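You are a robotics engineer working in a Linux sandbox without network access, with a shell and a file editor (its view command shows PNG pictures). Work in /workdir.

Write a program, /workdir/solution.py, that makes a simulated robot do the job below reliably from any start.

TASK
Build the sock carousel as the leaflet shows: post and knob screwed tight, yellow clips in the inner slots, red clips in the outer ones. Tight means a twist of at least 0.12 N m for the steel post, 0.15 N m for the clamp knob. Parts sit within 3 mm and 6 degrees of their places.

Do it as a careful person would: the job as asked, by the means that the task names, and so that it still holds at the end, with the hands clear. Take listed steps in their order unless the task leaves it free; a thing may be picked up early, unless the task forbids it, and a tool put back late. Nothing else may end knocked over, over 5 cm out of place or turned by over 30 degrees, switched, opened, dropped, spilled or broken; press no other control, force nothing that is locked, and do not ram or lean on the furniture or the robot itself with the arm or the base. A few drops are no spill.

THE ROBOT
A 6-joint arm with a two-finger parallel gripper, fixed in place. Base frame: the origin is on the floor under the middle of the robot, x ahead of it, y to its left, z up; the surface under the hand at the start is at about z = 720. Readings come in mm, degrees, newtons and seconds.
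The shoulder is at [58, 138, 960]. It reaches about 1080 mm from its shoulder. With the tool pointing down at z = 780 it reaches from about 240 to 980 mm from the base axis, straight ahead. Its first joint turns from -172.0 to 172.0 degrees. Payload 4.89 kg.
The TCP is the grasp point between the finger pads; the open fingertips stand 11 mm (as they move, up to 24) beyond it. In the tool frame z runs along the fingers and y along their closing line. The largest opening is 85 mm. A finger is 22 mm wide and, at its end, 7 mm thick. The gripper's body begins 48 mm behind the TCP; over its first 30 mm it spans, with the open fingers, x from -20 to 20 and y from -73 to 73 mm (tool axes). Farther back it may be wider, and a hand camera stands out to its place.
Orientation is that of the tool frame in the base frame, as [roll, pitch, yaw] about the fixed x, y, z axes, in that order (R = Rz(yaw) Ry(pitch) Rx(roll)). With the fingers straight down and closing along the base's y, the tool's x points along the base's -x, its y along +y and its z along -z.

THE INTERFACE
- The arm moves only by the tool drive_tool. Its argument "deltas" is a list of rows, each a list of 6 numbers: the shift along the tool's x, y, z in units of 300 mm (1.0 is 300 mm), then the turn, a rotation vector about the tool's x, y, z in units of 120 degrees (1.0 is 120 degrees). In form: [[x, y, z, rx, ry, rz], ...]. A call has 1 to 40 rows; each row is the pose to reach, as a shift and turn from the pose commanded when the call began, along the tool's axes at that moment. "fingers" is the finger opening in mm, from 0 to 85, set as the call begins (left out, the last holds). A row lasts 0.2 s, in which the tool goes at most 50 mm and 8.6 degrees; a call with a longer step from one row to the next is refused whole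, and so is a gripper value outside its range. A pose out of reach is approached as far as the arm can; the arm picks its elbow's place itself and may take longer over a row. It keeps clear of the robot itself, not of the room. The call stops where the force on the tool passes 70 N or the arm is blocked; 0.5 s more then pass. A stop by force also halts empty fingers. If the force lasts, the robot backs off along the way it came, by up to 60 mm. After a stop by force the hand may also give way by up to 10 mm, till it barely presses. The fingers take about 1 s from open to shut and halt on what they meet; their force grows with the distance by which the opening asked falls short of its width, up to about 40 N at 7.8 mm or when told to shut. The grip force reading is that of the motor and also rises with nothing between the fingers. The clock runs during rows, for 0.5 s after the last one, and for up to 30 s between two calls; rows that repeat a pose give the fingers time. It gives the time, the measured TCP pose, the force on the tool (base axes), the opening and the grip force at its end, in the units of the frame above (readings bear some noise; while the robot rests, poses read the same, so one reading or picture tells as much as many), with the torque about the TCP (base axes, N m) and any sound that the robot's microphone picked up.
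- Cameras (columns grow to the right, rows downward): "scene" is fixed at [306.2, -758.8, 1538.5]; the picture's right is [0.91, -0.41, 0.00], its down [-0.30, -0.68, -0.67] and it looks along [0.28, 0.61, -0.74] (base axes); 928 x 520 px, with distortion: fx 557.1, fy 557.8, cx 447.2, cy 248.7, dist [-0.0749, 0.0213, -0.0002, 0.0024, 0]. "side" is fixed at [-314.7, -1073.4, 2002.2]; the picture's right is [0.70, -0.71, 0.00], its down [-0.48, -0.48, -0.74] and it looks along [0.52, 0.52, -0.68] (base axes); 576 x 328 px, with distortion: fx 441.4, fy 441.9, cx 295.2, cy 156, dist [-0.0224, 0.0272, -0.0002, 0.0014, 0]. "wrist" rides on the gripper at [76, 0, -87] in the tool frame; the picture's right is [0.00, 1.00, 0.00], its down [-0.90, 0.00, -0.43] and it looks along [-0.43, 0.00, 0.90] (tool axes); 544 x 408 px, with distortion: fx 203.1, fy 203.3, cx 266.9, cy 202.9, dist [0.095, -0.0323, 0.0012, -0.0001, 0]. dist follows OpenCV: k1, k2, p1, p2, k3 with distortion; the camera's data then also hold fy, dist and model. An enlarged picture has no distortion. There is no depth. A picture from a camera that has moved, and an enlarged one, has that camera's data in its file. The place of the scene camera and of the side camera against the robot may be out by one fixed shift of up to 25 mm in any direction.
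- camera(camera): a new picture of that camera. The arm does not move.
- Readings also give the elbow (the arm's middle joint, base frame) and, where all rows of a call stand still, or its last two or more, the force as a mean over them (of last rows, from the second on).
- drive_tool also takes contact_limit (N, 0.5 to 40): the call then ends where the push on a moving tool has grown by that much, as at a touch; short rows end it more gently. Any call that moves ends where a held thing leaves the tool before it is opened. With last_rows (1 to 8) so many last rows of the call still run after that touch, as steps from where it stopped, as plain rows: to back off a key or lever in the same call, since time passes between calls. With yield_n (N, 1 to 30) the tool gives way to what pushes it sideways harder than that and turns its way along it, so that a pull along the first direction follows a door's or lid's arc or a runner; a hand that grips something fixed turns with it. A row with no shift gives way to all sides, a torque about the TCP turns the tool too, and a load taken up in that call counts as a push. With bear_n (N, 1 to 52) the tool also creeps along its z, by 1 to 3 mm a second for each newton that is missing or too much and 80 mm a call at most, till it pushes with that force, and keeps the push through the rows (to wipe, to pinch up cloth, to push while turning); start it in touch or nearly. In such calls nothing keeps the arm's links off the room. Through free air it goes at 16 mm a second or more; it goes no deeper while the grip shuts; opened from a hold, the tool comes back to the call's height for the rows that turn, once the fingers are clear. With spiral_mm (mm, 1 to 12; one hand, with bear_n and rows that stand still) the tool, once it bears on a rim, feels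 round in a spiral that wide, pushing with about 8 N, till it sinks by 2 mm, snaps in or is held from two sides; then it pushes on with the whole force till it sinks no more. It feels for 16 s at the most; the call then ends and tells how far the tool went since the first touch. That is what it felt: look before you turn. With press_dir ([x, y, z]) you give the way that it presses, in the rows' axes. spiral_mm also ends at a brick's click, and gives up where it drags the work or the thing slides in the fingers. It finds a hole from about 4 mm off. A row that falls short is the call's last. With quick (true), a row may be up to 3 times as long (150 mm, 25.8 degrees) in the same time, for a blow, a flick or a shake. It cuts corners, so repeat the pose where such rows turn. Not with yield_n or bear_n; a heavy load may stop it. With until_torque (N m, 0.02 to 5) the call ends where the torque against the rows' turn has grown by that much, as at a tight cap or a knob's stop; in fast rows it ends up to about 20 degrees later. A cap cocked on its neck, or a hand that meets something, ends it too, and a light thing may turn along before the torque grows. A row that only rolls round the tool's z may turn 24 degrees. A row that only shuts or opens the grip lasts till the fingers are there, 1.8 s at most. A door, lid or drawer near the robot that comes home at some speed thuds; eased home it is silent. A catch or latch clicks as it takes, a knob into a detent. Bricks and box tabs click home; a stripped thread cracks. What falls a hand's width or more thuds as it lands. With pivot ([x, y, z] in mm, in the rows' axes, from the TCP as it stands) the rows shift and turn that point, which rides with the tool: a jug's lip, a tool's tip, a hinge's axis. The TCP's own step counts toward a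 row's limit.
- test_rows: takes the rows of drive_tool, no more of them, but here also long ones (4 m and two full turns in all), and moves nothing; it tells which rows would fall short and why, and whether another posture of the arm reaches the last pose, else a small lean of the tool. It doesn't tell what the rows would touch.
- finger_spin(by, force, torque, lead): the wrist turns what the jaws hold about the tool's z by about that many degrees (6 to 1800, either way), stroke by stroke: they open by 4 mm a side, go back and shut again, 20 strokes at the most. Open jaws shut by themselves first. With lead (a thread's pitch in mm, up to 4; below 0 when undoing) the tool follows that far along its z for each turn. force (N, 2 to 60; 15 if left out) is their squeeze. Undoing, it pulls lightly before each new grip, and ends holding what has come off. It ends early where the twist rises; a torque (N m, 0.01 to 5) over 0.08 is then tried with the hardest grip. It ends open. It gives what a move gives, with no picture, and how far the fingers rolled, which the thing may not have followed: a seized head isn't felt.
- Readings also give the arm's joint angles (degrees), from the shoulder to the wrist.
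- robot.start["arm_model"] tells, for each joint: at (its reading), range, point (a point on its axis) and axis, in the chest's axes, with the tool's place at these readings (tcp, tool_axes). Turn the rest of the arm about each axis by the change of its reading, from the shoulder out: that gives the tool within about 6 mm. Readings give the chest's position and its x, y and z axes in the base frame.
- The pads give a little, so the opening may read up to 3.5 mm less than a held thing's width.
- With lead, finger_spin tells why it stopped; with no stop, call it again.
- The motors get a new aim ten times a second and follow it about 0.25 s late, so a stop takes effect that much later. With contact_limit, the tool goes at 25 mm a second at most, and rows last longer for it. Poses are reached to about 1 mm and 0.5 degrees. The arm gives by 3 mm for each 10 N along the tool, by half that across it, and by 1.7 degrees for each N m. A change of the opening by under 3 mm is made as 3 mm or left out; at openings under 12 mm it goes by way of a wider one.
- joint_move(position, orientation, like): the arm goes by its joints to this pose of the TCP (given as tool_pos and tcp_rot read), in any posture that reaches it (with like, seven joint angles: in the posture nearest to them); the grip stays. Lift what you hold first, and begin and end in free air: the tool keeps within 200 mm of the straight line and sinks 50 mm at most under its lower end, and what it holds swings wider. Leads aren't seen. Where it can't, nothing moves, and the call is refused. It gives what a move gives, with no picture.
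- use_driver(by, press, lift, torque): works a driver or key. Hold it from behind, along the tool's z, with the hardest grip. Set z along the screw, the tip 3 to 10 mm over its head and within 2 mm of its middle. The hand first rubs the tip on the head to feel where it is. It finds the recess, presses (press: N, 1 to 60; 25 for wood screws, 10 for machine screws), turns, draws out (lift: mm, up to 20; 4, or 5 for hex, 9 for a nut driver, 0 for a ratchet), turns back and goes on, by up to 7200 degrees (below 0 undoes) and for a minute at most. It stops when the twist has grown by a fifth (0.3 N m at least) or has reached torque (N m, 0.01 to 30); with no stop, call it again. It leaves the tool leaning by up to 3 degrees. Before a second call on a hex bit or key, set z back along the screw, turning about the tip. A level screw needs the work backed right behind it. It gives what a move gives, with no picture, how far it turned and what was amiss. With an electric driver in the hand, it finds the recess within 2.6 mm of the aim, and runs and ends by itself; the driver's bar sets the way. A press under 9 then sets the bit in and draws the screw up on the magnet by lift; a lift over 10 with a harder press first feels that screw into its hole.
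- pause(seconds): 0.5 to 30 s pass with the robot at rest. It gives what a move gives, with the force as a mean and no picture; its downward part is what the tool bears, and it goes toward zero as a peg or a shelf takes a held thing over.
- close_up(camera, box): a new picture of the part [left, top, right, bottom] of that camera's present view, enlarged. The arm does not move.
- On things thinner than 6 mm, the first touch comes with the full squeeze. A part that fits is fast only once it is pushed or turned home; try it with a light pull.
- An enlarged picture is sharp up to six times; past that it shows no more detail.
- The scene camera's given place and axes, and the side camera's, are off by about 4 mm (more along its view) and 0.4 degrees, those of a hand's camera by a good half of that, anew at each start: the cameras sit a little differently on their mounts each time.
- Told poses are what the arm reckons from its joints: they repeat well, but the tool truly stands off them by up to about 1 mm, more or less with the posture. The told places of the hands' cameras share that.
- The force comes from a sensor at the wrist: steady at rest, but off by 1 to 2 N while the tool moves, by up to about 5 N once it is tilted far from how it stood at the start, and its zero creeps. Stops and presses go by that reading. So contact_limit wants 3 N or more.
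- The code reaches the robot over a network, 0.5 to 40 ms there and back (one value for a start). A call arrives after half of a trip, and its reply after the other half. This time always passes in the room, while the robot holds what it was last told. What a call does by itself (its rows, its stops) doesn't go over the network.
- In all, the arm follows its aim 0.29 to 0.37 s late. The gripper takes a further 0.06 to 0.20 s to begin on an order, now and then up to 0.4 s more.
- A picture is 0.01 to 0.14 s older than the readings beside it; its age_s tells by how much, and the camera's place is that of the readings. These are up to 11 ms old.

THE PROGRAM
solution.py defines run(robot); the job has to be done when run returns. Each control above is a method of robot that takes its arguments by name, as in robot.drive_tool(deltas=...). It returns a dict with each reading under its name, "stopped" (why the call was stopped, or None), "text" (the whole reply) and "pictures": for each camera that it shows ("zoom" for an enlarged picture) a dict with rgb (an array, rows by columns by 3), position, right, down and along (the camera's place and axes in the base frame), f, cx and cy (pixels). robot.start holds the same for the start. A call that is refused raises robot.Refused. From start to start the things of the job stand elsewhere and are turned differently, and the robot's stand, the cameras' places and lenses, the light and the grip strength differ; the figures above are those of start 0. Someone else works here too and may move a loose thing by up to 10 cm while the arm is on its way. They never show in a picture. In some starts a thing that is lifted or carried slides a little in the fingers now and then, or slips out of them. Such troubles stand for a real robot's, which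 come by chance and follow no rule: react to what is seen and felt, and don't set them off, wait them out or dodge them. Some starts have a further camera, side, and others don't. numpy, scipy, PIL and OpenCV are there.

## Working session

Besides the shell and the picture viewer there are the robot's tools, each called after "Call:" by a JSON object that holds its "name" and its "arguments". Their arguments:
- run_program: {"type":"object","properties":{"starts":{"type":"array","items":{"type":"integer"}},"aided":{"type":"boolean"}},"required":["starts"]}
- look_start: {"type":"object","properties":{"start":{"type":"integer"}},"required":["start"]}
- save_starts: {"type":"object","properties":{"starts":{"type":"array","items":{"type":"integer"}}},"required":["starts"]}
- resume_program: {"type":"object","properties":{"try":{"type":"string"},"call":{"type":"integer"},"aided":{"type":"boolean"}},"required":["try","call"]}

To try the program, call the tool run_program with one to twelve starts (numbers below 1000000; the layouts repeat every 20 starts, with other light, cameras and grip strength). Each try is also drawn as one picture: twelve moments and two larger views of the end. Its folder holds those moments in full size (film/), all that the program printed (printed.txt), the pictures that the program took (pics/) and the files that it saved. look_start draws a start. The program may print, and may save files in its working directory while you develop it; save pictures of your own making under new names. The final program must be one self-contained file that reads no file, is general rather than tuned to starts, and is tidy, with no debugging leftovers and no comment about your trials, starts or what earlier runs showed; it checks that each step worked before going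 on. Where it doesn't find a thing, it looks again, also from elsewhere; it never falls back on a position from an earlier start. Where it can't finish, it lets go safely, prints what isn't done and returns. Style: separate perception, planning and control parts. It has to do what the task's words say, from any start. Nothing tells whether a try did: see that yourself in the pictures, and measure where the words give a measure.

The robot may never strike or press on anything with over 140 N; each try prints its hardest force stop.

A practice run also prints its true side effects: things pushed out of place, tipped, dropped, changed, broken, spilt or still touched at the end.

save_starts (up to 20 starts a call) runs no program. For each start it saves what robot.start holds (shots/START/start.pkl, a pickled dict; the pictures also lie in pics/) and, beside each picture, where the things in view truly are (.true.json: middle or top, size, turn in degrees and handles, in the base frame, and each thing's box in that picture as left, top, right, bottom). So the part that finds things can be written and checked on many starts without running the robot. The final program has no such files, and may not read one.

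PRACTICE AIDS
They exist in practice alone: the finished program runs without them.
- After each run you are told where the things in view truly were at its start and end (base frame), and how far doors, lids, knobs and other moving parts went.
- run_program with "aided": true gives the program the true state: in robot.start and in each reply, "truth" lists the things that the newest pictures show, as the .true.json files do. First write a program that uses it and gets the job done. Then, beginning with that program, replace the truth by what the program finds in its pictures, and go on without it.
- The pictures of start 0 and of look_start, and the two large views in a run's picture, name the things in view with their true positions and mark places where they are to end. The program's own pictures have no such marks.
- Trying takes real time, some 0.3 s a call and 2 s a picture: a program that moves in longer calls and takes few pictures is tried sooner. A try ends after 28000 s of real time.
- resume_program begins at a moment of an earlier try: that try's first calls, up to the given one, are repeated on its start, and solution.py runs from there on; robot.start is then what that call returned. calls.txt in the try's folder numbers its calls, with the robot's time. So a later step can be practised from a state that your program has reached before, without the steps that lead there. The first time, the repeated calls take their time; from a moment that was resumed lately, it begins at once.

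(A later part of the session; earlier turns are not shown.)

```bash
cd /workdir && cat src/d_planning*
```

```text
# ======================================================================================
# Planning
# ======================================================================================
HOVER = 70.0        # how far the hand stands back from a grip while it looks
LIFT = 55.0         # how far a thing is raised once it is gripped
ROOM = 20.0         # clearance kept on the way
SAG = 10.0          # further clearance for a load, which may slide down


class Reach:
    """The arm's kinematics, with the elbow up and the wrist as it starts."""
    ROLL_LIMIT = 166.0

    def __init__(self, start):
        model = start["arm_model"]
        chest = Pose(start["chest position"], np.transpose(start["chest axes"]))
        points, axes = chest(model["point"]), np.array(model["axis"]) @ chest.R.T
        self.base = points[0]
        self.sides = (points - self.base) @ axes[1]
        flat = points - np.outer(self.sides, axes[1])
        self.upper, self.fore = np.linalg.norm(flat[3] - flat[1]), np.linalg.norm(flat[4] - flat[3])
        self.wrist = abs((points[6] - points[5]) @ axes[5])
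        self.hand = (chest(model["tcp"]) - points[5]) @ axes[6]

    def posture(self, p, R):
        """The wrist's two corners, the arm's plane, its span and the last joint's angle, for many poses at once."""
        wrist = p - self.hand * R[..., 2]
        out = wrist - self.base
        swing = np.arctan2(out[..., 1], out[..., 0]) - np.arcsin(
            np.minimum(self.sides[5] / np.hypot(out[..., 0], out[..., 1]), 1))
        across = np.stack([-np.sin(swing), np.cos(swing), 0 * swing], -1)
        back = np.cross(across, R[..., 2])
        bend = np.linalg.norm(back, axis=-1)
        corner = wrist + self.wrist * back / np.maximum(bend, 1e-6)[..., None]
        span = np.linalg.norm(corner - self.sides[5] * across - self.base, axis=-1)
        roll = np.degrees(np.arctan2(-(back * R[..., 1]).sum(-1), (back * R[..., 0]).sum(-1)))
        return Posture(wrist, corner, across, bend, span, roll)

    def strain(self, p, R):
        """0 for an easy pose, more towards the arm's limits, and inf beyond them."""
        posture, longest = self.posture(p, R), self.upper + self.fore - 10
        able = (posture.span < longest) & (posture.span > 230) & (posture.bend > 0.45)
        effort = 3 * ramp(posture.span, longest - 50, longest) + 2 * ramp(posture.bend, 0.8, 0.45)
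        effort = effort + 2 * ramp(abs(posture.roll), 130, self.ROLL_LIMIT) + (posture.roll / 150) ** 2
        return np.where(able & (abs(posture.roll) < self.ROLL_LIMIT), effort, np.inf)

    def reaches(self, tool, spare=0.0):
        posture = self.posture(tool.p, tool.R)
        return 220 < posture.span < self.upper + self.fore - 4 - spare and posture.bend > 0.4

    def roll(self, tool):
        return float(self.posture(tool.p, tool.R).roll)

    def rolled(self, tool, roll):
        """The same place and direction of the tool, with the last joint at this angle."""
        return tool @ upright((0, 0, 0), roll - self.roll(tool))

    def links(self, tool):
        """The arm's links, each as two ends and a radius."""
        wrist, corner, across, _, span, _ = self.posture(tool.p, tool.R)
        end = corner - (self.sides[5] - self.sides[4]) * across
        line = unit(end - self.sides[4] * across - self.base)
        along = min((self.upper ** 2 - self.fore ** 2 + span ** 2) / (2 * span), self.upper)
        elbow = self.base + along * line + np.sqrt(self.upper ** 2 - along ** 2) * np.cross(line, across)
        return [(tool(-175 * Z), wrist - 15 * tool.R[:, 2], 45), (wrist, corner, 48), (corner, end - 12 * across, 50),
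                (end, elbow + self.sides[3] * across, 48),
                (elbow + self.sides[1] * across, self.base + self.sides[1] * across, 62)]

    def sweep(self, start, goal):
        """Closely spaced poses from one to another, round the base, with the last joint turning evenly."""
        rolls = self.roll(start), self.roll(goal)
        a, b = start.p - self.base, goal.p - self.base
        count = int(max(np.linalg.norm(b - a) / 14, abs(rolls[1] - rolls[0]) / 2.5,
                        angle_between(start.R[:, 2], goal.R[:, 2]) / 2.5)) + 1
        poses = []
        for share in np.linspace(0, 1, count + 1)[1:]:
            def between(first, last):
                return first + share * (last - first)

            radius, turn = between(np.hypot(*a[:2]), np.hypot(*b[:2])), between(bearing(a), bearing(b))
            along = between(rotation((turn - bearing(a)) * Z) @ start.R[:, 2],
                            rotation((turn - bearing(b)) * Z) @ goal.R[:, 2])
            tool = Pose(self.base + radius * heading(turn) + between(a[2], b[2]) * Z,
                        axes_from(along, heading(turn + 90)))
            poses.append(self.rolled(tool, between(*rolls)))
        return poses


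Posture = collections.namedtuple("Posture", "wrist corner across bend span roll")
Grip = collections.namedtuple("Grip", "tool width dislike fits", defaults=[True])
Grip.__doc__ = """The tool's pose in a part's frame, the part's width there, what speaks against this grip, and
whether it leaves free what goes into the joint."""
Route = collections.namedtuple("Route", "cost grip opening goal final")


def pinches(shape, width, face, spots, leans, depths, turns=(0,), frame=Pose(), sides=(1,), dislike=0.0):
    """Grips that close along the frame's y on a face (a rectangle in its x and z).

    The fingers come from above, leaning about y, and reach a depth beyond each spot (x, z).
    """
    tip, face = finger_tip(width), rectangle(*face).astype(np.float32)
    pad = np.insert(rectangle(-11, 11, tip - 36, tip), 1, 0, axis=1)
    boxes = np.vstack([finger_boxes(width + 1.5), BODY_BOXES + [[-3.0], [3.0]]])
    found = []
    for (x, z), lean, depth, side in itertools.product(spots, leans, depths, sides):
        along = rotation(lean * Y) @ -Z
        tool = Pose(np.array([x, 0, z]) + along * (depth - tip), axes_from(along, side * Y))
        area = cv2.intersectConvexConvex(pad.dot(tool.R.T)[:, ::2].astype(np.float32) + tool.p[::2].astype(np.float32),
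                                         face)[0]
        if area > 25 and box_distance((frame @ tool).inv()(shape.cloud), boxes) > 0:
            found.append((frame @ tool, area))
    most = max((area for _, area in found), default=0)
    return [Grip(upright((0, 0, 0), turn) @ tool, width, dislike + min(0.8 * (most / area - 1), 5))
            for tool, area in found for turn in turns]


def arm_grips():
    leans, grips = np.arange(-180, 180, 15) + 0.0, []
    for along, side in itertools.product((33, 48, 70, 94, 128), (1, -1)):
        dislike = (along - 33) / 18 + 4 * (side < 0)
        grips += pinches(ARM, 24, (22, 141, -10, 0), [(along, -5)], np.append(leans, (5, -5, 10, -10)), (8, 3, -2, -6),
                         sides=(side,), dislike=dislike)
        grips += pinches(ARM, 10, (22, 141, -12, 12), [(along, 0)], leans, (9, 2), sides=(side,),
                         frame=Pose(-5 * Z, rotation(90 * X)), dislike=dislike + 4)
    return grips


def clip_grips(shape):
    """Grips on the head, from above or slanted to clear both the table and the arm; on the body, just to move it."""
    grips = []
    for width, half, turn, dislike in ((18, 12.9, 0, 0), (26, 8.9, 90, 3)):
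        face, frame = (2 - half, half - 2, 1, 11), upright((0, 0, 0), turn)
        grips += pinches(shape, width, face, [(0, 6)], np.arange(-40, 41, 10), (4, 0), (0, 180), frame, dislike=dislike)
        for lean, spare in itertools.product(range(40, 91, 5), (2, 3.5)):
            cos, sin, _ = heading(lean)
            grips += pinches(shape, width, face, [(half - spare - 11 * cos, 1.3 + 11 * sin)], [-lean], [0], (0, 180),
                             frame, (1, -1), dislike + 4 - spare / 2)
    for width, half, turn in ((10, 8, 0), (16, 5, 90)):
        grips += [grip._replace(fits=False) for grip in pinches(
            shape, width, (-half, half, -54, -2), [(0, -17), (0, -38)], np.arange(-180, 180, 22.5), (half - 2, 0),
            (0, 180), upright((0, 0, 0), turn), dislike=3)]
    return grips


@functools.lru_cache(None)
def grips_of(shape):
    """All the ways to hold a shape, and what speaks against each."""
    around, every_way, slanted = np.arange(0, 360, 15), np.arange(-180, 180, 15) + 0.0, np.arange(-40, 41, 8) + 0.0
    grips = {
        FOOT: lambda: pinches(FOOT, 8, (-3, 3, 24, 36), [(0, 30)], slanted, (4.5, 1), around),
        POST: lambda: pinches(POST, 8, (-3, 3, 122, 183), [(0, 150)], every_way, (12,), around)
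        + pinches(POST, 8, (-3, 3, 122, 183), [(0, 180)], (0, -10, 10), (24, 14, 5.5), around, dislike=1)
        + pinches(POST, 22, (-3, 3, 0, 120), [(0, 100)], every_way, (8, 3), around),
        HUB: lambda: pinches(HUB, 58, (-3, 3, 1, 31), [(0, 18)], every_way, (9, 4), around),
        COVER: lambda: pinches(COVER, 56, (-3, 3, 1, 9), [(0, 5), (-6, 5), (6, 5)], slanted, (3.2, 1.5, -0.5), around),
        KNOB: lambda: pinches(KNOB, 33, (-5, 5, 4, 17), [(0, 11)], every_way, (8, 5, 2), range(0, 360, 36))
        + pinches(KNOB, 34.5, (-5, 5, 4, 17), [(0, 11)], every_way, (5, 2), range(18, 360, 36), dislike=2),
        ARM: arm_grips,
    }.get(shape, lambda: clip_grips(shape))()
    return grips, np.array([grip.dislike for grip in grips])


class Obstacles:
    """The table and the things on it, as far as they are in the way."""
    HAND_CORES = np.array([(0, 0, -110, 36), (0, 45, -72, 18), (0, -45, -72, 18), (50, 0, -102, 19),
                           (84, 0, -102, 19), (0, 0, -175, 45), (0, 0, -225, 45)], float)

    def __init__(self, things, level, reach):
        self.level, self.reach = level, reach
        points = np.vstack([thing.cloud for thing in things] + [[0, 0, -1000.0]])
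        self.points = points[np.argsort(points[:, 2])]
        self.tree, self.heights = cKDTree(self.points), self.points[:, 2].copy()

    def over(self, height):
        return self.points[np.searchsorted(self.heights, height):]

    def clearance(self, tool, gap, load=None):
        """The room round the hand, the arm and a load (points in the tool's frame)."""
        boxes = np.vstack([finger_boxes(gap), BODY_BOXES + [[-4.0], [4.0]]])
        lowest = tool.p[2] + (boxes * tool.R[2]).min(1).sum(1).min()
        room = min(lowest - self.level, 1.5 * ROOM)
        if room < -2:
            return room
        near = self.over(lowest - room)
        near = tool.inv()(near[abs(near[:, 1] - tool.p[1]) < 200])
        near = near[((near > boxes[:, 0].min(0) - room - 2) & (near < boxes[:, 1].max(0) + room + 2)).all(1)]
        room = min(room, box_distance(near, boxes))
        for a, b, radius in self.reach.links(tool):
            near = self.over(min(a[2], b[2]) - radius - 8 - room)[::4]
            room = min(room, segment_distance(near, a, b).min(initial=a[2] - self.level) - radius - 8)
        if load is not None:
            points = tool(load)
            room = min(room, self.tree.query(points, distance_upper_bound=2 * ROOM)[0].min() - SAG,
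                       points[:, 2].min() - self.level - SAG)
        return room

    def crowd(self, tool):
        """A quick test of whether something lies well inside the hand, there or on its way up."""
        centres = tool(self.HAND_CORES[:, :3]) + np.outer((0, 60, 120), Z)[:, None]
        return (self.tree.query(centres, distance_upper_bound=45)[0] < self.HAND_CORES[:, 3]).any()

    def overhang(self, points):
        """Whether anything is in the way of points that rise."""
        high = self.over(points[:, 2].max() + 25)
        return len(high) > 0 and cKDTree(high[:, :2]).query(points[::3, :2])[0].min() < 9

    def above(self, tool, height):
        """The pose raised to a height, and drawn in as far as the arm needs."""
        raised = tool.shifted(max(height - tool.p[2], 0) * Z)
        inward = -heading(bearing(tool.p - self.reach.base))
        for _ in range(30 if raised.p[2] > tool.p[2] else 0):
            if self.reach.reaches(raised, 15):
                break
            raised = raised.shifted(10 * inward)
        return raised

    def way(self, start, goal, gap, load=None):
        """The legs of the lowest clear way from one pose to another, or None."""
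        ends = [(end.p, self.clearance(end, gap, load) - 1.5) for end in (start, goal)]

        def clear(tool, wanted):
            needed = min([wanted] + [room + 0.2 * max(np.linalg.norm(tool.p - p) - 70, 0) for p, room in ends])
            return self.reach.reaches(tool) and self.clearance(tool, gap, load) >= needed

        heights = np.arange(min(start.p[2], goal.p[2], self.level + 479), self.level + 480, 35)
        for wanted, height in itertools.product((ROOM, 10, 4), heights):
            corners = [start, self.above(start, height), self.above(goal, height), goal]
            legs = [self.reach.sweep(a, b) for a, b in zip(corners, corners[1:]) if max(a.apart(b)) > 0.01]
            if all(clear(tool, wanted) for leg in legs for tool in leg[::-2]):
                return legs
        return None


def awkwardness(reach, p, R, rise):
    """The cost of many tool poses, from which the tool must also rise and draw back."""
    lean = np.degrees(np.arccos(np.clip(-R[:, 2, 2], -1, 1)))
    glance = np.degrees(np.arccos(np.clip(-R[:, 2] @ HAND_CAMERA.R[:, 2], -1, 1)))
    cost = (lean / 22) ** 2 + (R[:, 2, 1] / 0.25) ** 2 + (np.maximum(glance - 50, 0) / 15) ** 2
    strain = np.max([reach.strain(p + shift, R) for shift in (0, max(rise + 40, LIFT) * Z, -HOVER * R[..., 2])], axis=0)
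    return np.where(lean < 95, cost + strain, np.inf)


class Stance:
    """What it costs to hold a shape by each of its grips while it stands at one of some poses.

    rise is how far it must be lifted to come free.
    """

    def __init__(self, shape, poses, obstacles, rise=0):
        self.shape, self.grips, self.poses, self.obstacles = shape, grips_of(shape)[0], poses, obstacles
        own_p, own_R = np.array([grip.tool.p for grip in self.grips]), np.array([grip.tool.R for grip in self.grips])
        self.bound = np.column_stack([awkwardness(obstacles.reach, pose(own_p), pose.R @ own_R, rise)
                                      for pose in poses])
        self.known = {}

    def check(self, number, pose):
        """The cost of the tightness round one grip, and the opening that suits it."""
        tool, width, room = pose @ self.grips[number].tool, self.grips[number].width, self.obstacles.clearance
        hover = tool @ Pose(-HOVER * Z)
        if self.obstacles.crowd(tool) or self.obstacles.crowd(hover) or (shut := room(tool, width)) < 1:
            return np.inf, None
        overhead = min(room(end.shifted(rise * Z), width + 8) for end in (tool, hover) for rise in (45, 90, 135))
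        for opening, cost in ((width + 14, 0), (width + 8, 1)) if overhead > 6 else ():
            opened = min(room(tool @ Pose(-back * Z), opening) for back in (0, 20, 45, HOVER))
            if opened >= 1:
                return cost + 2 * ramp(min(shut + 3, opened), 9, 1) + 2 * ramp(overhead, ROOM, 6), opening
        return np.inf, None

    def best(self, number):
        """The cost, opening and pose that are best for one grip."""
        if number not in self.known:
            best = np.inf, None, None
            for column in np.argsort(self.bound[number])[:8]:
                if self.bound[number, column] + 0.5 >= best[0]:
                    break
                cost, opening = self.check(number, self.poses[column])
                if self.bound[number, column] + cost < best[0]:
                    best = self.bound[number, column] + cost, opening, self.poses[column]
            self.known[number] = best
        return self.known[number]

    def is_open(self, ceiling=np.inf):
        """Whether there is any grip that costs less than a ceiling."""
        dislike = grips_of(self.shape)[1]
        bound = self.bound.min(1) + dislike
        return any(self.best(number)[0] + dislike[number] < ceiling
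                   for number in np.argsort(bound)[:1500] if bound[number] < ceiling)


def transfer(source, target, dislike, ceiling=np.inf, final=True):
    """The cheapest grip that works in two stances."""
    bound = dislike + source.bound.min(1) + target.bound.min(1)
    best, passed = Route(ceiling, None, None, None, final), 0
    for number in np.argsort(bound)[:1500]:
        if bound[number] + 0.5 >= best.cost or passed > 25:
            break
        cost, opening, _ = source.best(number)
        if cost + dislike[number] + target.bound[number].min() < best.cost:
            more, _, goal = target.best(number)
            passed += more < np.inf
            if dislike[number] + cost + more < best.cost:
                best = Route(dislike[number] + cost + more, source.grips[number], opening, goal, final)
    return best


class World:
    """Everything that is known about the table, and the plans that follow from it."""
    REGRIP_COST = 9.0

    def __init__(self, reach):
        self.reach, self.level, self.table, self.things = reach, TABLE_HEIGHT, None, []
        self.shunned, self.doubted = [], []

    def all(self, shape, fitted=None):
        return [thing for thing in self.things if thing.shape is shape and fitted in (None, thing.fitted)]

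    def carousel(self):
        return [thing for thing in self.things if thing.fitted]

    def loose(self):
        return [thing for thing in self.things if thing.shape in PARTS and not thing.fitted]

    def move_carousel(self, motion):
        for thing in self.carousel():
            thing.pose = motion @ thing.pose

    def settle(self, thing, pose):
        """Takes a new measure of a fitted part, and moves along what must have gone with it."""
        shift = (pose(thing.shape.centre) - thing.middle) * (1, 1, 0)
        if thing.shape is not ARM and np.linalg.norm(shift) > 1.5:
            self.move_carousel(Pose(shift))
        motion = pose @ thing.pose.inv()
        carried = {HUB: (ARM,), ARM: CLIP_SLOTS}.get(thing.shape, ())
        for other in [other for other in self.carousel() if other.shape in carried
                      and (thing.shape is HUB or np.linalg.norm((other.middle - thing.middle)[:2]) < 60)]:
            other.pose = motion @ other.pose
        thing.pose = pose

    def obstacles(self, *without):
        return Obstacles([thing for thing in self.things if thing not in without], self.level, self.reach)

    def dislike(self, shape):
        """The grips' own costs, and more for those near one that has failed."""
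        grips, dislike = grips_of(shape)
        for failed in (grip for other, grip in self.shunned if other is shape):
            dislike = dislike + [4.0 * (np.trace(grip.tool.R.T @ failed.tool.R) > 2.9) for grip in grips]
        return dislike

    def route(self, thing, goals, rise, anyhow=False):
        """How to take a thing to one of its goals or to a place where it can be gripped anew.

        With anyhow, a place will do even if it doesn't lead on to a goal at once.
        """
        shape, obstacles, dislike = thing.shape, self.obstacles(thing), self.dislike(thing.shape)
        if obstacles.overhang(thing.cloud):
            return None
        source, target = Stance(shape, [thing.pose], obstacles), Stance(shape, goals, obstacles, rise)
        for_fitting = dislike + [0 if grip.fits else np.inf for grip in source.grips]
        best = transfer(source, target, for_fitting)
        total = best.cost
        if total > self.REGRIP_COST + 6 and source.is_open():
            for rank, rest in enumerate(LAYOVERS[shape]):
                for pose in self.layovers(thing, shape.resting(rotation(rest)), 30 if any(rest) else 360):
                    ceiling = total - self.REGRIP_COST
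                    layover = Stance(shape, [pose], obstacles)
                    onward = transfer(layover, target, for_fitting, ceiling)
                    later = onward.cost if onward.grip else 60 + 20 * rank if anyhow else np.inf
                    first = transfer(source, layover, 0.4 * dislike, ceiling - later, False) if later < ceiling else None
                    if first and first.grip:
                        best, total = first, first.cost + later + self.REGRIP_COST
        return best if best.grip else None

    def ground(self, without, margin):
        """Spots on the table at least a margin from its edges, and how far each is from the things on it."""
        spots = np.mgrid[300:900:15, -600:600:15].reshape(2, -1).T.astype(float)
        spots = spots[[cv2.pointPolygonTest(self.table, tuple(spot), True) > margin for spot in spots]]
        flat = np.vstack([thing.cloud[::2, :2] for thing in self.things if thing not in without])
        return np.insert(spots, 2, self.level, axis=1), cKDTree(flat).query(spots)[0]

    def layovers(self, thing, rest, step=30):
        """Poses in free places of the table in which a thing can be left for a moment."""
        spots, room = self.ground([thing], thing.shape.radius + 25)
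        room = np.minimum(room, np.linalg.norm(spots - self.all(FOOT)[0].pose.p, axis=1) - CAROUSEL_RADIUS)
        radius = np.hypot(*spots[:, :2].T)
        worth = np.minimum(room, 150) - 0.4 * np.maximum(abs(radius - 640) - 90, 0)
        worth -= 0.03 * np.linalg.norm(spots - thing.middle, axis=1)
        span, poses = np.linalg.norm(rest(thing.shape.corners)[:, :2], axis=1).max(), []
        for _ in range(2):
            best = worth.argmax()
            worth[np.linalg.norm(spots - spots[best], axis=1) < 150] = -np.inf
            poses += [upright(spots[best], yaw) @ rest for yaw in range(0, 360, step) if span + 8 < room[best]]
        return poses

    def is_overshadowed(self, thing):
        """Whether a loose thing would be hard to get at once the arms are on."""
        others = [other for other in self.things if other is not thing]
        obstacles = Obstacles(others + [Thing(CROWN, self.all(FOOT)[0].pose)], self.level, self.reach)
        return obstacles.overhang(thing.cloud) or not Stance(thing.shape, [thing.pose], obstacles).is_open(7)

    def fitting(self, poses, in_hand, width, rise):
        """Of some poses for the thing in hand, the one that suits its grip best; None if none does."""
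        obstacles, best = self.obstacles(), (np.inf, None)
        for pose in poses:
            tool = pose @ in_hand.inv()
            cost = float(awkwardness(self.reach, tool.p[None], tool.R[None], rise)[0])
            if cost < best[0] and min(obstacles.clearance(tool @ Pose(-back * Z), width + 8)
                                      for back in (0, 25, HOVER)) > -1:
                best = cost, pose
        return best[1]

    def spare_pose(self, thing, in_hand, width):
        """Where the thing in hand can be set down as it is held; None if nowhere."""
        shape = thing.shape
        rests = [shape.resting(rotation(rest)) for rest in LAYOVERS[shape]] + shape.rests
        poses = (self.fitting(self.layovers(thing, rest), in_hand, width, 0) for rest in rests)
        return next((pose for pose in poses if pose is not None), None)

    def waiting_pose(self, tool, aside, marks, shape, in_hand, gap):
        """A pose near a given one from which the camera sees some marks past the fingers and their load, or None."""
        obstacles, load = self.obstacles(), in_hand(shape.cloud[::3])
        away = upright((0, 0, 0), bearing(marks.mean(0) - tool(HAND_CAMERA.p)))
        best = 0.05, None
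        for farther, sideways, up in ((0, 0, 0), (25, 0, 5), (0, 35, 5), (0, -35, 5), (25, 45, 25), (25, -45, 25),
                                      (-90, 0, 15), (-50, 75, 25), (-50, -75, 25), (0, 110, 40), (0, -110, 40)):
            pose = tool.shifted(away((aside + farther, sideways, up)))
            local = pose.inv()(marks)
            seen = HAND_CAMERA.inv()(local)
            hidden = behind_hand(local, gap) | Thing(shape, in_hand).hides(HAND_CAMERA.p, local)
            share = ((abs(seen[:, :2]) < seen[:, 2:] * (1.0, 0.8)).all(1) & ~hidden).mean()
            if share > best[0] + 0.1 and self.reach.reaches(pose, 4) and obstacles.clearance(pose, gap, load) > 4 - SAG:
                best = share, pose
            if best[0] > 0.7 - 0.006 * np.hypot(farther, sideways):
                break
        return best[1]

    def hindrance(self, spots, wanted):
        """How much the carousel would hinder the job at each spot; only the wanted things can't wait for a move."""
        radius = np.hypot(*spots[:, :2].T)
        cost, later = (np.maximum(radius - 770, 0) / 35) ** 2 + (np.maximum(520 - radius, 0) / 35) ** 2, 0
        for thing in self.loose():
            nearness = ramp(np.linalg.norm((spots - thing.middle)[:, :2], axis=1), 260, 160) ** 2
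            cost = cost + nearness * (12 if thing in wanted else 1.0 * (thing.shape is ARM))
            later = later + nearness * 4 * (thing.shape not in (POST, HUB, ARM))
        for thing in self.all(LEAFLET):
            high = thing.cloud[thing.cloud[:, 2] > self.level + 115, :2]
            cost = cost + 20 * ramp(cKDTree(high).query(spots[:, :2])[0], 260, 160) ** 2
        return cost + np.minimum(later, 4)

    def better_site(self, wanted):
        """A place that is worth carrying the carousel to, and how high to lift it on the way; None if none is."""
        here = self.all(FOOT)[0].pose.p
        spots, room = self.ground(self.carousel(), 90)
        far = np.linalg.norm(spots - here, axis=1)
        cost = self.hindrance(spots, wanted) + 2.5 + far / 120 + 1.5 * ramp(room, 110, 82)
        cost[(room < 82) | (far < 35)] = np.inf
        low = self.obstacles(*self.carousel()).points[::3]
        best = self.hindrance(here[None], wanted)[0], None
        for number in np.argsort(cost)[:300]:
            under = low[segment_distance(low * (1, 1, 0), here * (1, 1, 0), spots[number] * (1, 1, 0)) < 78]
            over = max(under[:, 2].max(initial=0) - self.level, 0)
            if over < 45 and cost[number] + 8 * bool(over) < best[0]:
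                best = cost[number] + 8 * bool(over), (spots[number], over)
        return best[1]

    def crest(self):
        """The uppermost of the screwed parts."""
        return (self.all(KNOB, fitted=True) or self.all(POST, fitted=True) or self.all(FOOT))[0]

    def handle(self):
        """The part by which the carousel is carried; the jaws hold the wide cover better than the knob on it."""
        return self.all(COVER, fitted=True)[0] if self.crest().shape is KNOB else self.crest()

    def carrying_route(self, site):
        handle = self.handle()
        goal = handle.pose.shifted((site - self.all(FOOT)[0].pose.p) * (1, 1, 0))
        route = transfer(Stance(handle.shape, [handle.pose], self.obstacles(handle)),
                         Stance(handle.shape, [goal], self.obstacles(*self.carousel())), self.dislike(handle.shape))
        return route if route.grip else None

    def ground_under(self, thing):
        """The height of the table or, for a thing that lies up on them, of the arms."""
        return self.level + COVER_SEAT * (thing.middle[2] > self.level + HUB_SEAT)

    def blockers(self, thing, eye):
        """The things that may stand between an eye and a thing."""
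        return [other for other in self.things if other is not thing and other.shape is not LEAFLET and
                segment_distance(other.middle[None], eye, thing.middle)[0] < other.shape.radius + thing.shape.radius]

    def side_step(self, tool, gap):
        """A pose beside the given one with a free way to it, or None."""
        obstacles = self.obstacles()
        for side in (95, -95, 55, -55):
            way = [tool @ Pose(share * np.array([0, side, -25])) for share in (0.35, 0.7, 1)]
            if all(self.reach.reaches(pose, 4) and obstacles.clearance(pose, gap) > 8 for pose in way):
                return way[-1]
        return None

    def viewpoint(self, point, distance, now, gap, yaws=None, leans=(0, -20, 20, -40), load=None):
        """A pose near the present one from which the hand camera sees a point, or None."""
        obstacles, ray = self.obstacles(), unit((-0.3, 0, 1))
        facing = bearing(-now.R[:, 0])
        yaws = facing + np.array([0, 30, -30, 60, -60, 100, -100, 140, -140, 180]) if yaws is None else yaws
        for farther, lean, yaw in itertools.product((0, 60, 140), leans, yaws):
            R = pointing_down(yaw) @ rotation(lean * Y)
            tool = Pose(point - R @ (HAND_CAMERA.p + (distance + farther) * ray), R)
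            if self.reach.strain(tool.p, R) < np.inf and obstacles.clearance(tool, gap, load) > 15:
                return tool
        return None


LAYOVERS = {POST: [(0, 0, 0)], HUB: [(0, 0, 0), ON_SIDE, OVER], ARM: [(0, 10.4, 0), (0, -90, 0)], COVER: [(0, 0, 0)],
            KNOB: [(0, 0, 0), ON_SIDE, OVER], YELLOW_CLIP: CLIP_RESTS, RED_CLIP: CLIP_RESTS}
```

```bash
cd /workdir && cat src/e_control* src/g_job*
```

```text
# ======================================================================================
# Control
# ======================================================================================
class Trouble(Exception):
    """Something did not go as planned, and the table has to be looked over again."""


class Hand:
    """Moves the tool, works the fingers and takes pictures."""
    ROW_SHIFT, ROW_TURN, ROW_ROLL, MOST_ROWS = 46.0, 8.2, 23.0, 40

    def __init__(self, robot, lens):
        self.robot, self.lens = robot, lens
        self.read(robot.start)
        self.camera = robot.start["pictures"]["wrist"]

    def read(self, reply):
        self.tool = Pose(reply["tool_pos"], Rotation.from_euler("xyz", reply["tcp_rot"], degrees=True).as_matrix())
        self.gap, self.force, self.torque = reply["finger_gap"], np.array(reply["ft_force"]), np.array(reply["torque"])
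        self.stopped = reply["stopped"]

    def send(self, rows, **options):
        """Rows of shifts in mm and turns in degrees; tells whether they all ran."""
        deltas = (np.array(rows, float) / (300, 300, 300, 120, 120, 120)).tolist()
        try:
            self.read(self.robot.drive_tool(deltas=deltas, **options))
        except self.robot.Refused as refusal:
            raise Trouble(f"a move was refused ({refusal})") from None
        return not self.stopped

    def follow(self, poses, **options):
        """One row for each pose, in as many calls as it takes."""
        while poses:
            steps, poses = [self.tool.inv() @ pose for pose in poses[:self.MOST_ROWS]], poses[self.MOST_ROWS:]
            if not self.send([np.concatenate([step.p, rotation_vector(step.R)]) for step in steps], **options):
                return False
        return True

    def along(self, legs, pace=1.0, **options):
        """Follows closely spaced poses in rows as long as is allowed, and eases into the last."""
        poses, last = [], self.tool
        for leg in legs:
            for pose, following in zip(leg, leg[1:] + [None]):
                if following is None or max(np.divide(last.apart(following), (self.ROW_SHIFT, self.ROW_TURN))) > pace:
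                    poses.append(pose)
                    last = pose
        if not poses:
            return True
        return self.follow(poses[:-1] + [([self.tool] + poses)[-2].towards(last, 0.75), last, last], **options)

    def line(self, goal, step, start=None):
        start = start or self.tool
        count = int(max(np.divide(start.apart(goal), (step, 6.0)))) + 1
        return [start.towards(goal, share) for share in np.linspace(0, 1, count + 1)[1:]]

    def move(self, *goals, step=30.0, **options):
        """Straight to each goal in turn; tells whether nothing stopped it."""
        poses = []
        for goal in goals:
            poses += self.line(goal, step, poses[-1] if poses else None)
        return self.follow(poses + poses[-1:], **options)

    def set_fingers(self, opening):
        self.send([np.zeros(6)], fingers=float(np.clip(opening, 0, 85)))
        return self.gap

    def roll(self, angle, advance=0.0, step=ROW_ROLL, **options):
        """Turns about the tool's z while going along it; tells whether nothing stopped it."""
        count = int(np.ceil(abs(angle) / step))
        return self.send(np.outer(np.arange(1, count + 1) / count, (0, 0, advance, 0, 0, angle)), **options)

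    def feel_in(self, direction, width, force):
        """Presses along a direction and feels round for a hole."""
        self.send(np.zeros((2, 6)), bear_n=force, spiral_mm=width, press_dir=(self.tool.R.T @ direction).tolist())

    def wide_view(self):
        height, width = self.camera["rgb"].shape[:2]
        return self.view_box(self.camera["cx"], 0.285 * height, 0.285 * width)

    def view(self, points, margin=12.0):
        """An enlarged picture that takes in the points and a margin round them."""
        height, width = self.camera["rgb"].shape[:2]
        seen = (self.tool @ HAND_CAMERA).inv()(points)
        depth = np.maximum(seen[:, 2:], 30)
        rays = np.clip(seen[:, :2] / depth, -1.5, 1.5)
        square = np.minimum((rays ** 2).sum(1, keepdims=True), 2)
        bulge = 1 + self.camera["dist"][0] * square + self.camera["dist"][1] * square ** 2
        pixels = rays * bulge * self.camera["f"] + (self.camera["cx"], self.camera["cy"])
        spare = margin * self.camera["f"] / depth
        low = np.clip((pixels - spare).min(0), 0, (width, height))
        high = np.clip((pixels + spare).max(0), 0, (width, height))
        return self.view_box(*(low + high) / 2, max((high - low) * (1, width / height)) / 2)

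    def view_box(self, column, row, half_width):
        size = np.array(self.camera["rgb"].shape[1::-1])
        half = np.clip(half_width / size[0], 1 / 10, 1 / 2.2) * size
        middle = np.clip((column, row), half, size - half)
        corners = np.concatenate([middle - half, middle + half]).astype(int).tolist()
        return View(self.robot.close_up(camera="wrist", box=corners)["pictures"]["zoom"], self.lens, self.tool, self.gap)


class Mover:
    """Takes the hand, and what it holds, round the things on the table."""

    def __init__(self, hand, world):
        self.hand, self.world = hand, world
        self.held = self.grip = self.in_hand = None

    @property
    def held_pose(self):
        return self.hand.tool @ self.in_hand

    @property
    def load(self):
        return self.in_hand(self.held.shape.cloud[::3]) if self.held else None

    def travel(self, goal, opening=None):
        options = {} if opening is None or self.held else {"fingers": float(opening)}
        legs = self.world.obstacles().way(self.hand.tool, goal, max([self.hand.gap, *options.values()]), self.load)
        if legs is None:
            raise Trouble("there is no clear way")
        self.hand.along(legs, **options)
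        self.check_hold()
        if max(self.hand.tool.apart(goal)) > 6:
            raise Trouble(f"the hand did not get there ({self.hand.stopped})")

    def holds(self):
        """Whether something is in the fingers, by their opening."""
        if self.held and self.hand.stopped:
            self.hand.set_fingers(0)
        if self.held and self.hand.gap < max(self.grip.width - 5, 0.55 * self.grip.width):
            self.held = None
        return self.held is not None

    def check_hold(self):
        thing = self.held
        if thing and not self.holds():
            raise Trouble(f"the {thing.shape.name} has left the fingers")

    def take(self, thing, grip, tool):
        """Goes in from the hovering pose and shuts the fingers on a thing."""
        self.hand.move(tool, step=10, contact_limit=6)
        if self.hand.tool.apart(tool)[0] > 3 or abs(self.hand.set_fingers(0) - grip.width) > 3:
            self.hand.set_fingers(grip.width + 12)
            self.back_off()
            self.world.shunned.append((thing.shape, grip))
            raise Trouble(f"the fingers did not get hold of the {thing.shape.name}")
        self.held, self.grip, self.in_hand = thing, grip, grip.tool.inv()

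    def let_go(self):
        self.held = None
        self.hand.set_fingers(self.grip.width + 12)
        self.back_off()

    def back_off(self, distance=HOVER):
        self.hand.move(self.hand.tool @ Pose(-distance * Z))

    def withdraw(self):
        """Lowers what is still held onto what lies under it, lets go, and raises the hand."""
        if self.held:
            self.hand.move(self.hand.tool.shifted((self.world.level - self.hand.tool.p[2]) * Z), step=5, contact_limit=4)
            self.let_go()
        self.hand.move(self.world.obstacles().above(self.hand.tool, self.world.level + 340))

    def view_held(self):
        return self.hand.view(self.held_pose(self.held.shape.corners))

    def view(self, points=None, margin=12.0):
        """A picture of the points, or a wide one, with the thing in hand left out."""
        view = self.hand.wide_view() if points is None else self.hand.view(points, margin)
        if self.held:
            view.screen_off(self.held.shape, self.held_pose)
        return view


# ======================================================================================
# The job
# ======================================================================================
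Joint = collections.namedtuple("Joint", "bearer rise thread play aside push")
Joint.__doc__ = """How a part goes in: on what, how deep, how much of that is thread, how far short it may come to
rest, how far to one side it waits while its place is looked at, and the force that ends the push."""
JOINTS = {POST: Joint(FOOT, 12, 5, 8, 35, 5), HUB: Joint(POST, 64, 0, 3, 38, 8), ARM: Joint(HUB, 26, 0, 3.5, 20, 4),
          COVER: Joint(POST, 22, 0, 3.5, 36, 6), KNOB: Joint(COVER, 12, 7.5, 10, 25, 5),
          YELLOW_CLIP: Joint(ARM, 64, 0, 3, 14, 5), RED_CLIP: Joint(ARM, 64, 0, 3, 14, 5)}
TIGHT, AMPLE = {POST: 0.12, KNOB: 0.15}, 0.29       # N m: the twist that is asked for, and the one aimed at
STROKE = 162.0                                      # the last joint turns from minus to plus this angle


class Job:
    """The steps of the leaflet, each checked before the next."""
    MOST_IN_A_ROW, MOST_TROUBLES = 7, 30

    def __init__(self, robot):
        self.hand, self.world = Hand(robot, Lens()), World(Reach(robot.start))
        self.mover = Mover(self.hand, self.world)
        self.scout = Scout(self.mover)
        self.tight, self.inspected = set(), False

    def steps_left(self):
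        """What is still to be done, as names and calls."""
        steps = [] if self.world.all(FOOT) else [("find the parts", self.scout.first_survey)]
        for shape, count in PARTS.items():
            missing = count - len(self.world.all(shape, fitted=True))
            steps += missing * [(f"fit the {shape.name}", functools.partial(self.fit_part, shape))]
            if shape in (POST, KNOB) and shape not in self.tight:
                steps.append((f"screw the {shape.name} tight", functools.partial(self.screw, shape)))
        return steps + ([] if self.inspected else [("check the carousel", self.inspect)])

    def work(self):
        """Takes the steps in turn; after a trouble it looks the table over and tries again."""
        in_a_row = troubles = 0
        while self.steps_left() and in_a_row < self.MOST_IN_A_ROW and troubles < self.MOST_TROUBLES:
            try:
                if in_a_row and self.world.all(FOOT):
                    self.recover(in_a_row)
                self.steps_left()[0][1]()
                in_a_row = 0
            except Trouble as trouble:
                in_a_row, troubles = in_a_row + 1, troubles + 1
                print(f"Trying again, since {trouble}.")

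    def recover(self, in_a_row):
        """Finds everything anew; a part that is not on the table may be in its place after all."""
        if self.mover.holds() and in_a_row > 1:
            self.put_down()
        self.scout.survey()
        shape = next((shape for shape in PARTS if len(self.world.all(shape, fitted=True)) < PARTS[shape]), None)
        if shape and not self.mover.held and (in_a_row > 2 or len(self.world.all(shape)) < PARTS[shape]):
            places = {tuple(goal.p.round()): goal for goal in self.goals(shape)}
            for goal in places.values():
                self.accept(shape, goal)

    def inspect(self):
        amiss = self.scout.inspect()
        for thing in amiss:
            self.world.things.remove(thing)
        if amiss:
            raise Trouble(f"a {amiss[0].shape.name} is no longer in its place")
        self.inspected = True

    def finish(self):
        """Leaves the hand empty and clear of everything, and tells how the job stands."""
        with contextlib.suppress(Trouble):
            if self.mover.holds():
                self.put_down()
        with contextlib.suppress(Trouble):
            self.mover.withdraw()
        left = collections.Counter(name for name, _ in self.steps_left())
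        print("Not done: " + ", ".join(f"{name} ({count})" for name, count in left.items()) if left
              else "The carousel is built.")

    # ---------------------------------------------------------------- fitting one part
    def goals(self, shape):
        """The poses in which a part can go onto the carousel as it stands."""
        world = self.world
        if shape is ARM:
            goals = [world.all(HUB, fitted=True)[0].pose @ pocket for pocket in POCKETS]
        elif shape in CLIP_SLOTS:
            goals = [arm.pose @ upright(CLIP_SLOTS[shape] * X, turn)
                     for arm in world.all(ARM, fitted=True) for turn in (0, 180)]
        else:
            bearer = (world.all(POST, fitted=True) or world.all(FOOT))[0]
            axis = bearer.pose(bearer.shape.corners[:, 2].max() * Z) * (1, 1, 0)
            height = world.level + {POST: POST_SEAT, HUB: HUB_SEAT, COVER: COVER_SEAT, KNOB: KNOB_SEAT}[shape]
            ahead = world.reach.roll(Pose(axis + height * Z, pointing_down(0)))
            goals = [upright(axis + height * Z, ahead + yaw) for yaw in range(0, 360, shape.period or 15)]
        taken = [thing.pose.p for thing in world.all(shape, fitted=True)]
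        return [goal for goal in goals if all(np.linalg.norm(goal.p - p) > 11 for p in taken)]

    def fit_part(self, shape):
        world = self.world
        if shape is POST and not self.mover.held:
            self.make_room([])
            for thing in world.all(COVER) + world.all(KNOB):
                if world.is_overshadowed(thing) and self.pick_up(thing):
                    self.put_down(world.spare_pose(thing, self.mover.in_hand, self.mover.grip.width))
        for _ in range(5):
            route = None if self.mover.held else self.fetch(shape)
            if route and not route.final:
                self.put_down(route.goal)
            elif self.mover.grip.fits and self.seat(shape):
                return
            else:
                self.put_down()
        raise Trouble(f"the {shape.name} can't be gripped the right way")

    def fetch(self, shape):
        """Picks up a loose part by a grip that suits its next stop; looks closer or makes room if there is none."""
        foot = self.world.all(FOOT)[0]
        loose = sorted(self.world.all(shape, fitted=False), key=lambda thing: np.linalg.norm(thing.middle - foot.middle))
        for remedy, anyhow in ((None, False), (self.scout.sight_all, False), (self.make_room, False), (None, True)):
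            if remedy:
                remedy(loose)
            for thing in loose:
                if route := self.pick_up(thing, anyhow):
                    return route
        raise Trouble(f"no {shape.name} can be picked up")

    def pick_up(self, thing, anyhow=False):
        """Gives the route for which the thing is now held, or None if there is none."""
        world, mover = self.world, self.mover
        for _ in range(4):
            planned = thing.pose
            route = world.route(thing, self.goals(thing.shape), JOINTS[thing.shape].rise, anyhow)
            if route is None:
                break
            mover.travel(planned @ route.grip.tool @ Pose(-HOVER * Z), route.opening)
            self.scout.sight(thing)
            tool = thing.pose @ route.grip.tool
            if (max(tool.apart(planned @ route.grip.tool)) < 7
                    and world.obstacles(thing).clearance(tool, route.opening) > 0):
                mover.take(thing, route.grip, tool)
                world.things.remove(thing)
                if thing.shape is POST:
                    world.doubted.append(Thing(POST, thing.pose))
                self.hand.move(self.hand.tool.shifted(LIFT * Z), step=20)
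                mover.check_hold()
                self.scout.sight_in_hand()
                return route
        return None

    def put_down(self, planned=None):
        """Sets the thing in hand down as planned or, failing that, as its grip allows."""
        hand, mover, world, thing = self.hand, self.mover, self.world, self.mover.held
        pose = planned and world.fitting([planned], mover.in_hand, mover.grip.width, 0)
        if pose is None:
            world.shunned.append((thing.shape, mover.grip))
            pose = world.spare_pose(thing, mover.in_hand, mover.grip.width)
        if pose is None:
            raise Trouble(f"there is no place to set the {thing.shape.name} down")
        mover.travel(pose.shifted(40 * Z) @ mover.in_hand.inv())
        self.scout.sight_in_hand()
        hand.move(pose.shifted(12 * Z) @ mover.in_hand.inv())
        hand.move(pose.shifted(-2.5 * Z) @ mover.in_hand.inv(), step=2, contact_limit=3)
        mover.check_hold()
        thing.pose = mover.held_pose
        mover.let_go()
        world.things.append(thing)

    def seat(self, shape):
        """Puts the part in hand into its place, lets go and checks it; False if its grip does not allow that."""
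        for attempt in range(4):
            goal = self.line_up(shape)
            if goal is None:
                return False
            if self.insert(shape, goal, feel=attempt > 0 or shape.is_round):
                self.mover.let_go()
                if not self.accept(shape, goal):
                    raise Trouble(f"the {shape.name} is not seen in its place")
                return True
        raise Trouble(f"the {shape.name} does not go in")

    def line_up(self, shape):
        """Holds the part beside its place and measures both in one picture; gives its goal as it is seen."""
        world, mover, joint, goal = self.world, self.mover, JOINTS[shape], None
        for _ in range(3):
            believed = mover.in_hand
            goal = world.fitting(self.goals(shape), believed, mover.grip.width, joint.rise)
            if goal is None:
                break
            bearer = min(world.all(joint.bearer, fitted=True), key=lambda thing: np.linalg.norm(thing.middle - goal.p))
            mouth = goal((joint.rise + shape.corners[:, 2].min()) * Z)
            marks = bearer.cloud[np.linalg.norm(bearer.cloud - mouth, axis=1) < 35]
            marks = bearer.marks if shape is POST else marks
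            above = goal @ Pose((joint.rise + 24) * Z) @ believed.inv()
            beside = world.waiting_pose(above, joint.aside, marks, shape, believed, self.hand.gap)
            if beside is None:
                return None
            mover.travel(beside)
            self.scout.sight_joint(bearer, marks)
            goal = min(self.goals(shape), key=lambda other: sum(other.apart(goal)))
            if max(believed.apart(mover.in_hand)) < 5:
                break
        return goal

    def insert(self, shape, goal, feel):
        """Pushes the part in, or draws it back if it does not go; tells whether the hand is done with it."""
        hand, mover, joint, axis = self.hand, self.mover, JOINTS[shape], goal.R[:, 2]

        def tool_at(height):
            return goal @ Pose(height * Z) @ mover.in_hand.inv()

        def short():
            return (mover.held_pose.p - goal.p) @ axis

        hand.move(tool_at(joint.rise + 14), tool_at(joint.rise + 9), step=15)
        if mover.holds():
            hand.move(tool_at(joint.rise + 6), tool_at(-2), step=5, contact_limit=joint.push)
        if mover.holds() and joint.play < short() < joint.rise - 5:
            hand.move(hand.tool.shifted(-(short() + 3) * axis), step=3, contact_limit=10, yield_n=2)
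        elif mover.holds() and joint.play < short() < joint.rise + 5 and feel:
            hand.feel_in(-axis, 3, 9)
        if not mover.holds():
            return True
        is_in = short() < joint.play
        if is_in and shape is ARM and self.scout.sight_in_hand(floor=goal.p[2] - 9):
            is_in = short() < joint.play + 3 and np.linalg.norm((mover.held_pose.p - goal.p)[:2]) < 7
        if not is_in:
            hand.move(hand.tool.shifted((joint.rise + 24 - short()) * axis), step=15)
        return is_in or not mover.holds()

    def accept(self, shape, goal):
        """Takes a part as fitted if it is seen at its goal; tells whether it is."""
        thing = Thing(shape, goal.shifted(JOINTS[shape].thread * Z))
        self.world.things.append(thing)
        try:
            fit = self.scout.confirm(thing)
        finally:
            self.world.things.remove(thing)
        if fit is not None:
            thing.fitted, thing.pose = True, upright(goal.p, fit.pose.yaw) if shape is ARM else thing.pose
            self.world.things.append(thing)
            if shape is HUB:
                self.scout.find_turn([self.hand.view(thing.marks)])
        return fit is not None

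    # ---------------------------------------------------------------- screwing
    def screw(self, shape):
        """Runs the post or the knob down its thread, stroke by stroke, and tightens it."""
        hand, mover, reach = self.hand, self.mover, self.world.reach
        thing = self.world.all(shape, fitted=True)[0]
        width, height = (22, POST_LENGTH + PALM + 2) if shape is POST else (33, 3.5 + finger_tip(33))
        seat, opening = self.world.level + (POST_SEAT if shape is POST else KNOB_SEAT), width + 9
        axes = reach.rolled(Pose(thing.pose.p + height * Z, pointing_down(0)), -STROKE).R
        mover.travel(Pose(thing.pose.p + (height + 55) * Z, axes), opening)
        self.scout.sight_crest()
        hand.move(Pose(thing.pose.p + (height + 45) * Z, axes), Pose(thing.pose.p + height * Z, axes), step=5,
                  contact_limit=4)
        for _ in range(14):
            if abs(hand.set_fingers(0) - width) > 3:
                break
            before, left = reach.roll(hand.tool), max(thing.pose.p[2] - seat, 0)
            sink = min(THREAD_LEAD * (STROKE - before) / 360, left)
            met = not hand.roll(STROKE - before, sink, 23 if left > 3.5 else 12, until_torque=0.13)
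            sink *= (reach.roll(hand.tool) - before) / (STROKE - before)
            if met and left - sink > 3.5:
                hand.roll(-STROKE - reach.roll(hand.tool), -sink)
                continue
            thing.pose = thing.pose.shifted(-sink * Z)
            hand.set_fingers(opening)
            if (met or left - sink < 0.1) and self.tighten(opening) > TIGHT[shape] + 0.03:
                self.tight.add(shape)
                break
            hand.roll(-STROKE - reach.roll(hand.tool))
        hand.set_fingers(opening)
        mover.back_off()
        if shape not in self.tight:
            raise Trouble(f"the {shape.name} does not come tight")
        thing.pose.p[2] = seat
        if shape is KNOB:
            self.scout.find_carousel_again()

    def tighten(self, opening):
        """Turns on in small steps from a fresh grip; gives the greatest twist before the fingers slid or stopped."""
        hand, most = self.hand, 0.0
        if self.world.reach.roll(hand.tool) > 90:
            hand.roll(-108)
        rest = hand.torque[2]
        hand.set_fingers(0)
        for step in range(14):
            most = max(most, hand.torque[2] - rest) if hand.roll(4, step=2, until_torque=AMPLE) else AMPLE
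            if most >= AMPLE or step > 2 and most < 0.07:
                break
        hand.set_fingers(opening)
        return most

    # ---------------------------------------------------------------- moving the carousel
    def make_room(self, wanted):
        """Carries the carousel to where it is out of the wanted things' way, if there is a better place."""
        for _ in range(3):
            site, over = self.world.better_site(wanted) or (None, 0)
            route = None if site is None else self.world.carrying_route(site)
            if route is None:
                break
            self.carry(route, site, over)

    def carry(self, route, site, over):
        """Lifts the carousel to a site; the bare foot may just as well skim the table."""
        world, mover, hand, handle = self.world, self.mover, self.hand, self.world.handle()
        mover.travel(handle.pose @ route.grip.tool @ Pose(-HOVER * Z), route.opening)
        self.scout.sight_crest()
        laden, skims = hand.force[2] - 8, handle.shape is FOOT and not over
        mover.take(handle, route.grip, handle.pose @ route.grip.tool)
        start, up, shift = hand.tool, (8 if skims else over + 14) * Z, (site - world.all(FOOT)[0].pose.p) * (1, 1, 0)
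        if hand.move(start.shifted(up), step=4) and hand.force[2] < laden:
            hand.move(start.shifted(up + shift), step=5, contact_limit=15 if skims else 4)
        if hand.force[2] < laden:
            hand.move(hand.tool.shifted((start.p - hand.tool.p) * Z - 10 * Z), step=3, contact_limit=12)
        world.move_carousel(Pose((hand.tool.p - start.p) * (1, 1, 0)))
        mover.let_go()
        self.scout.find_carousel_again()


def run(robot):
    job = Job(robot)
    try:
        job.work()
    finally:
        job.finish()
```

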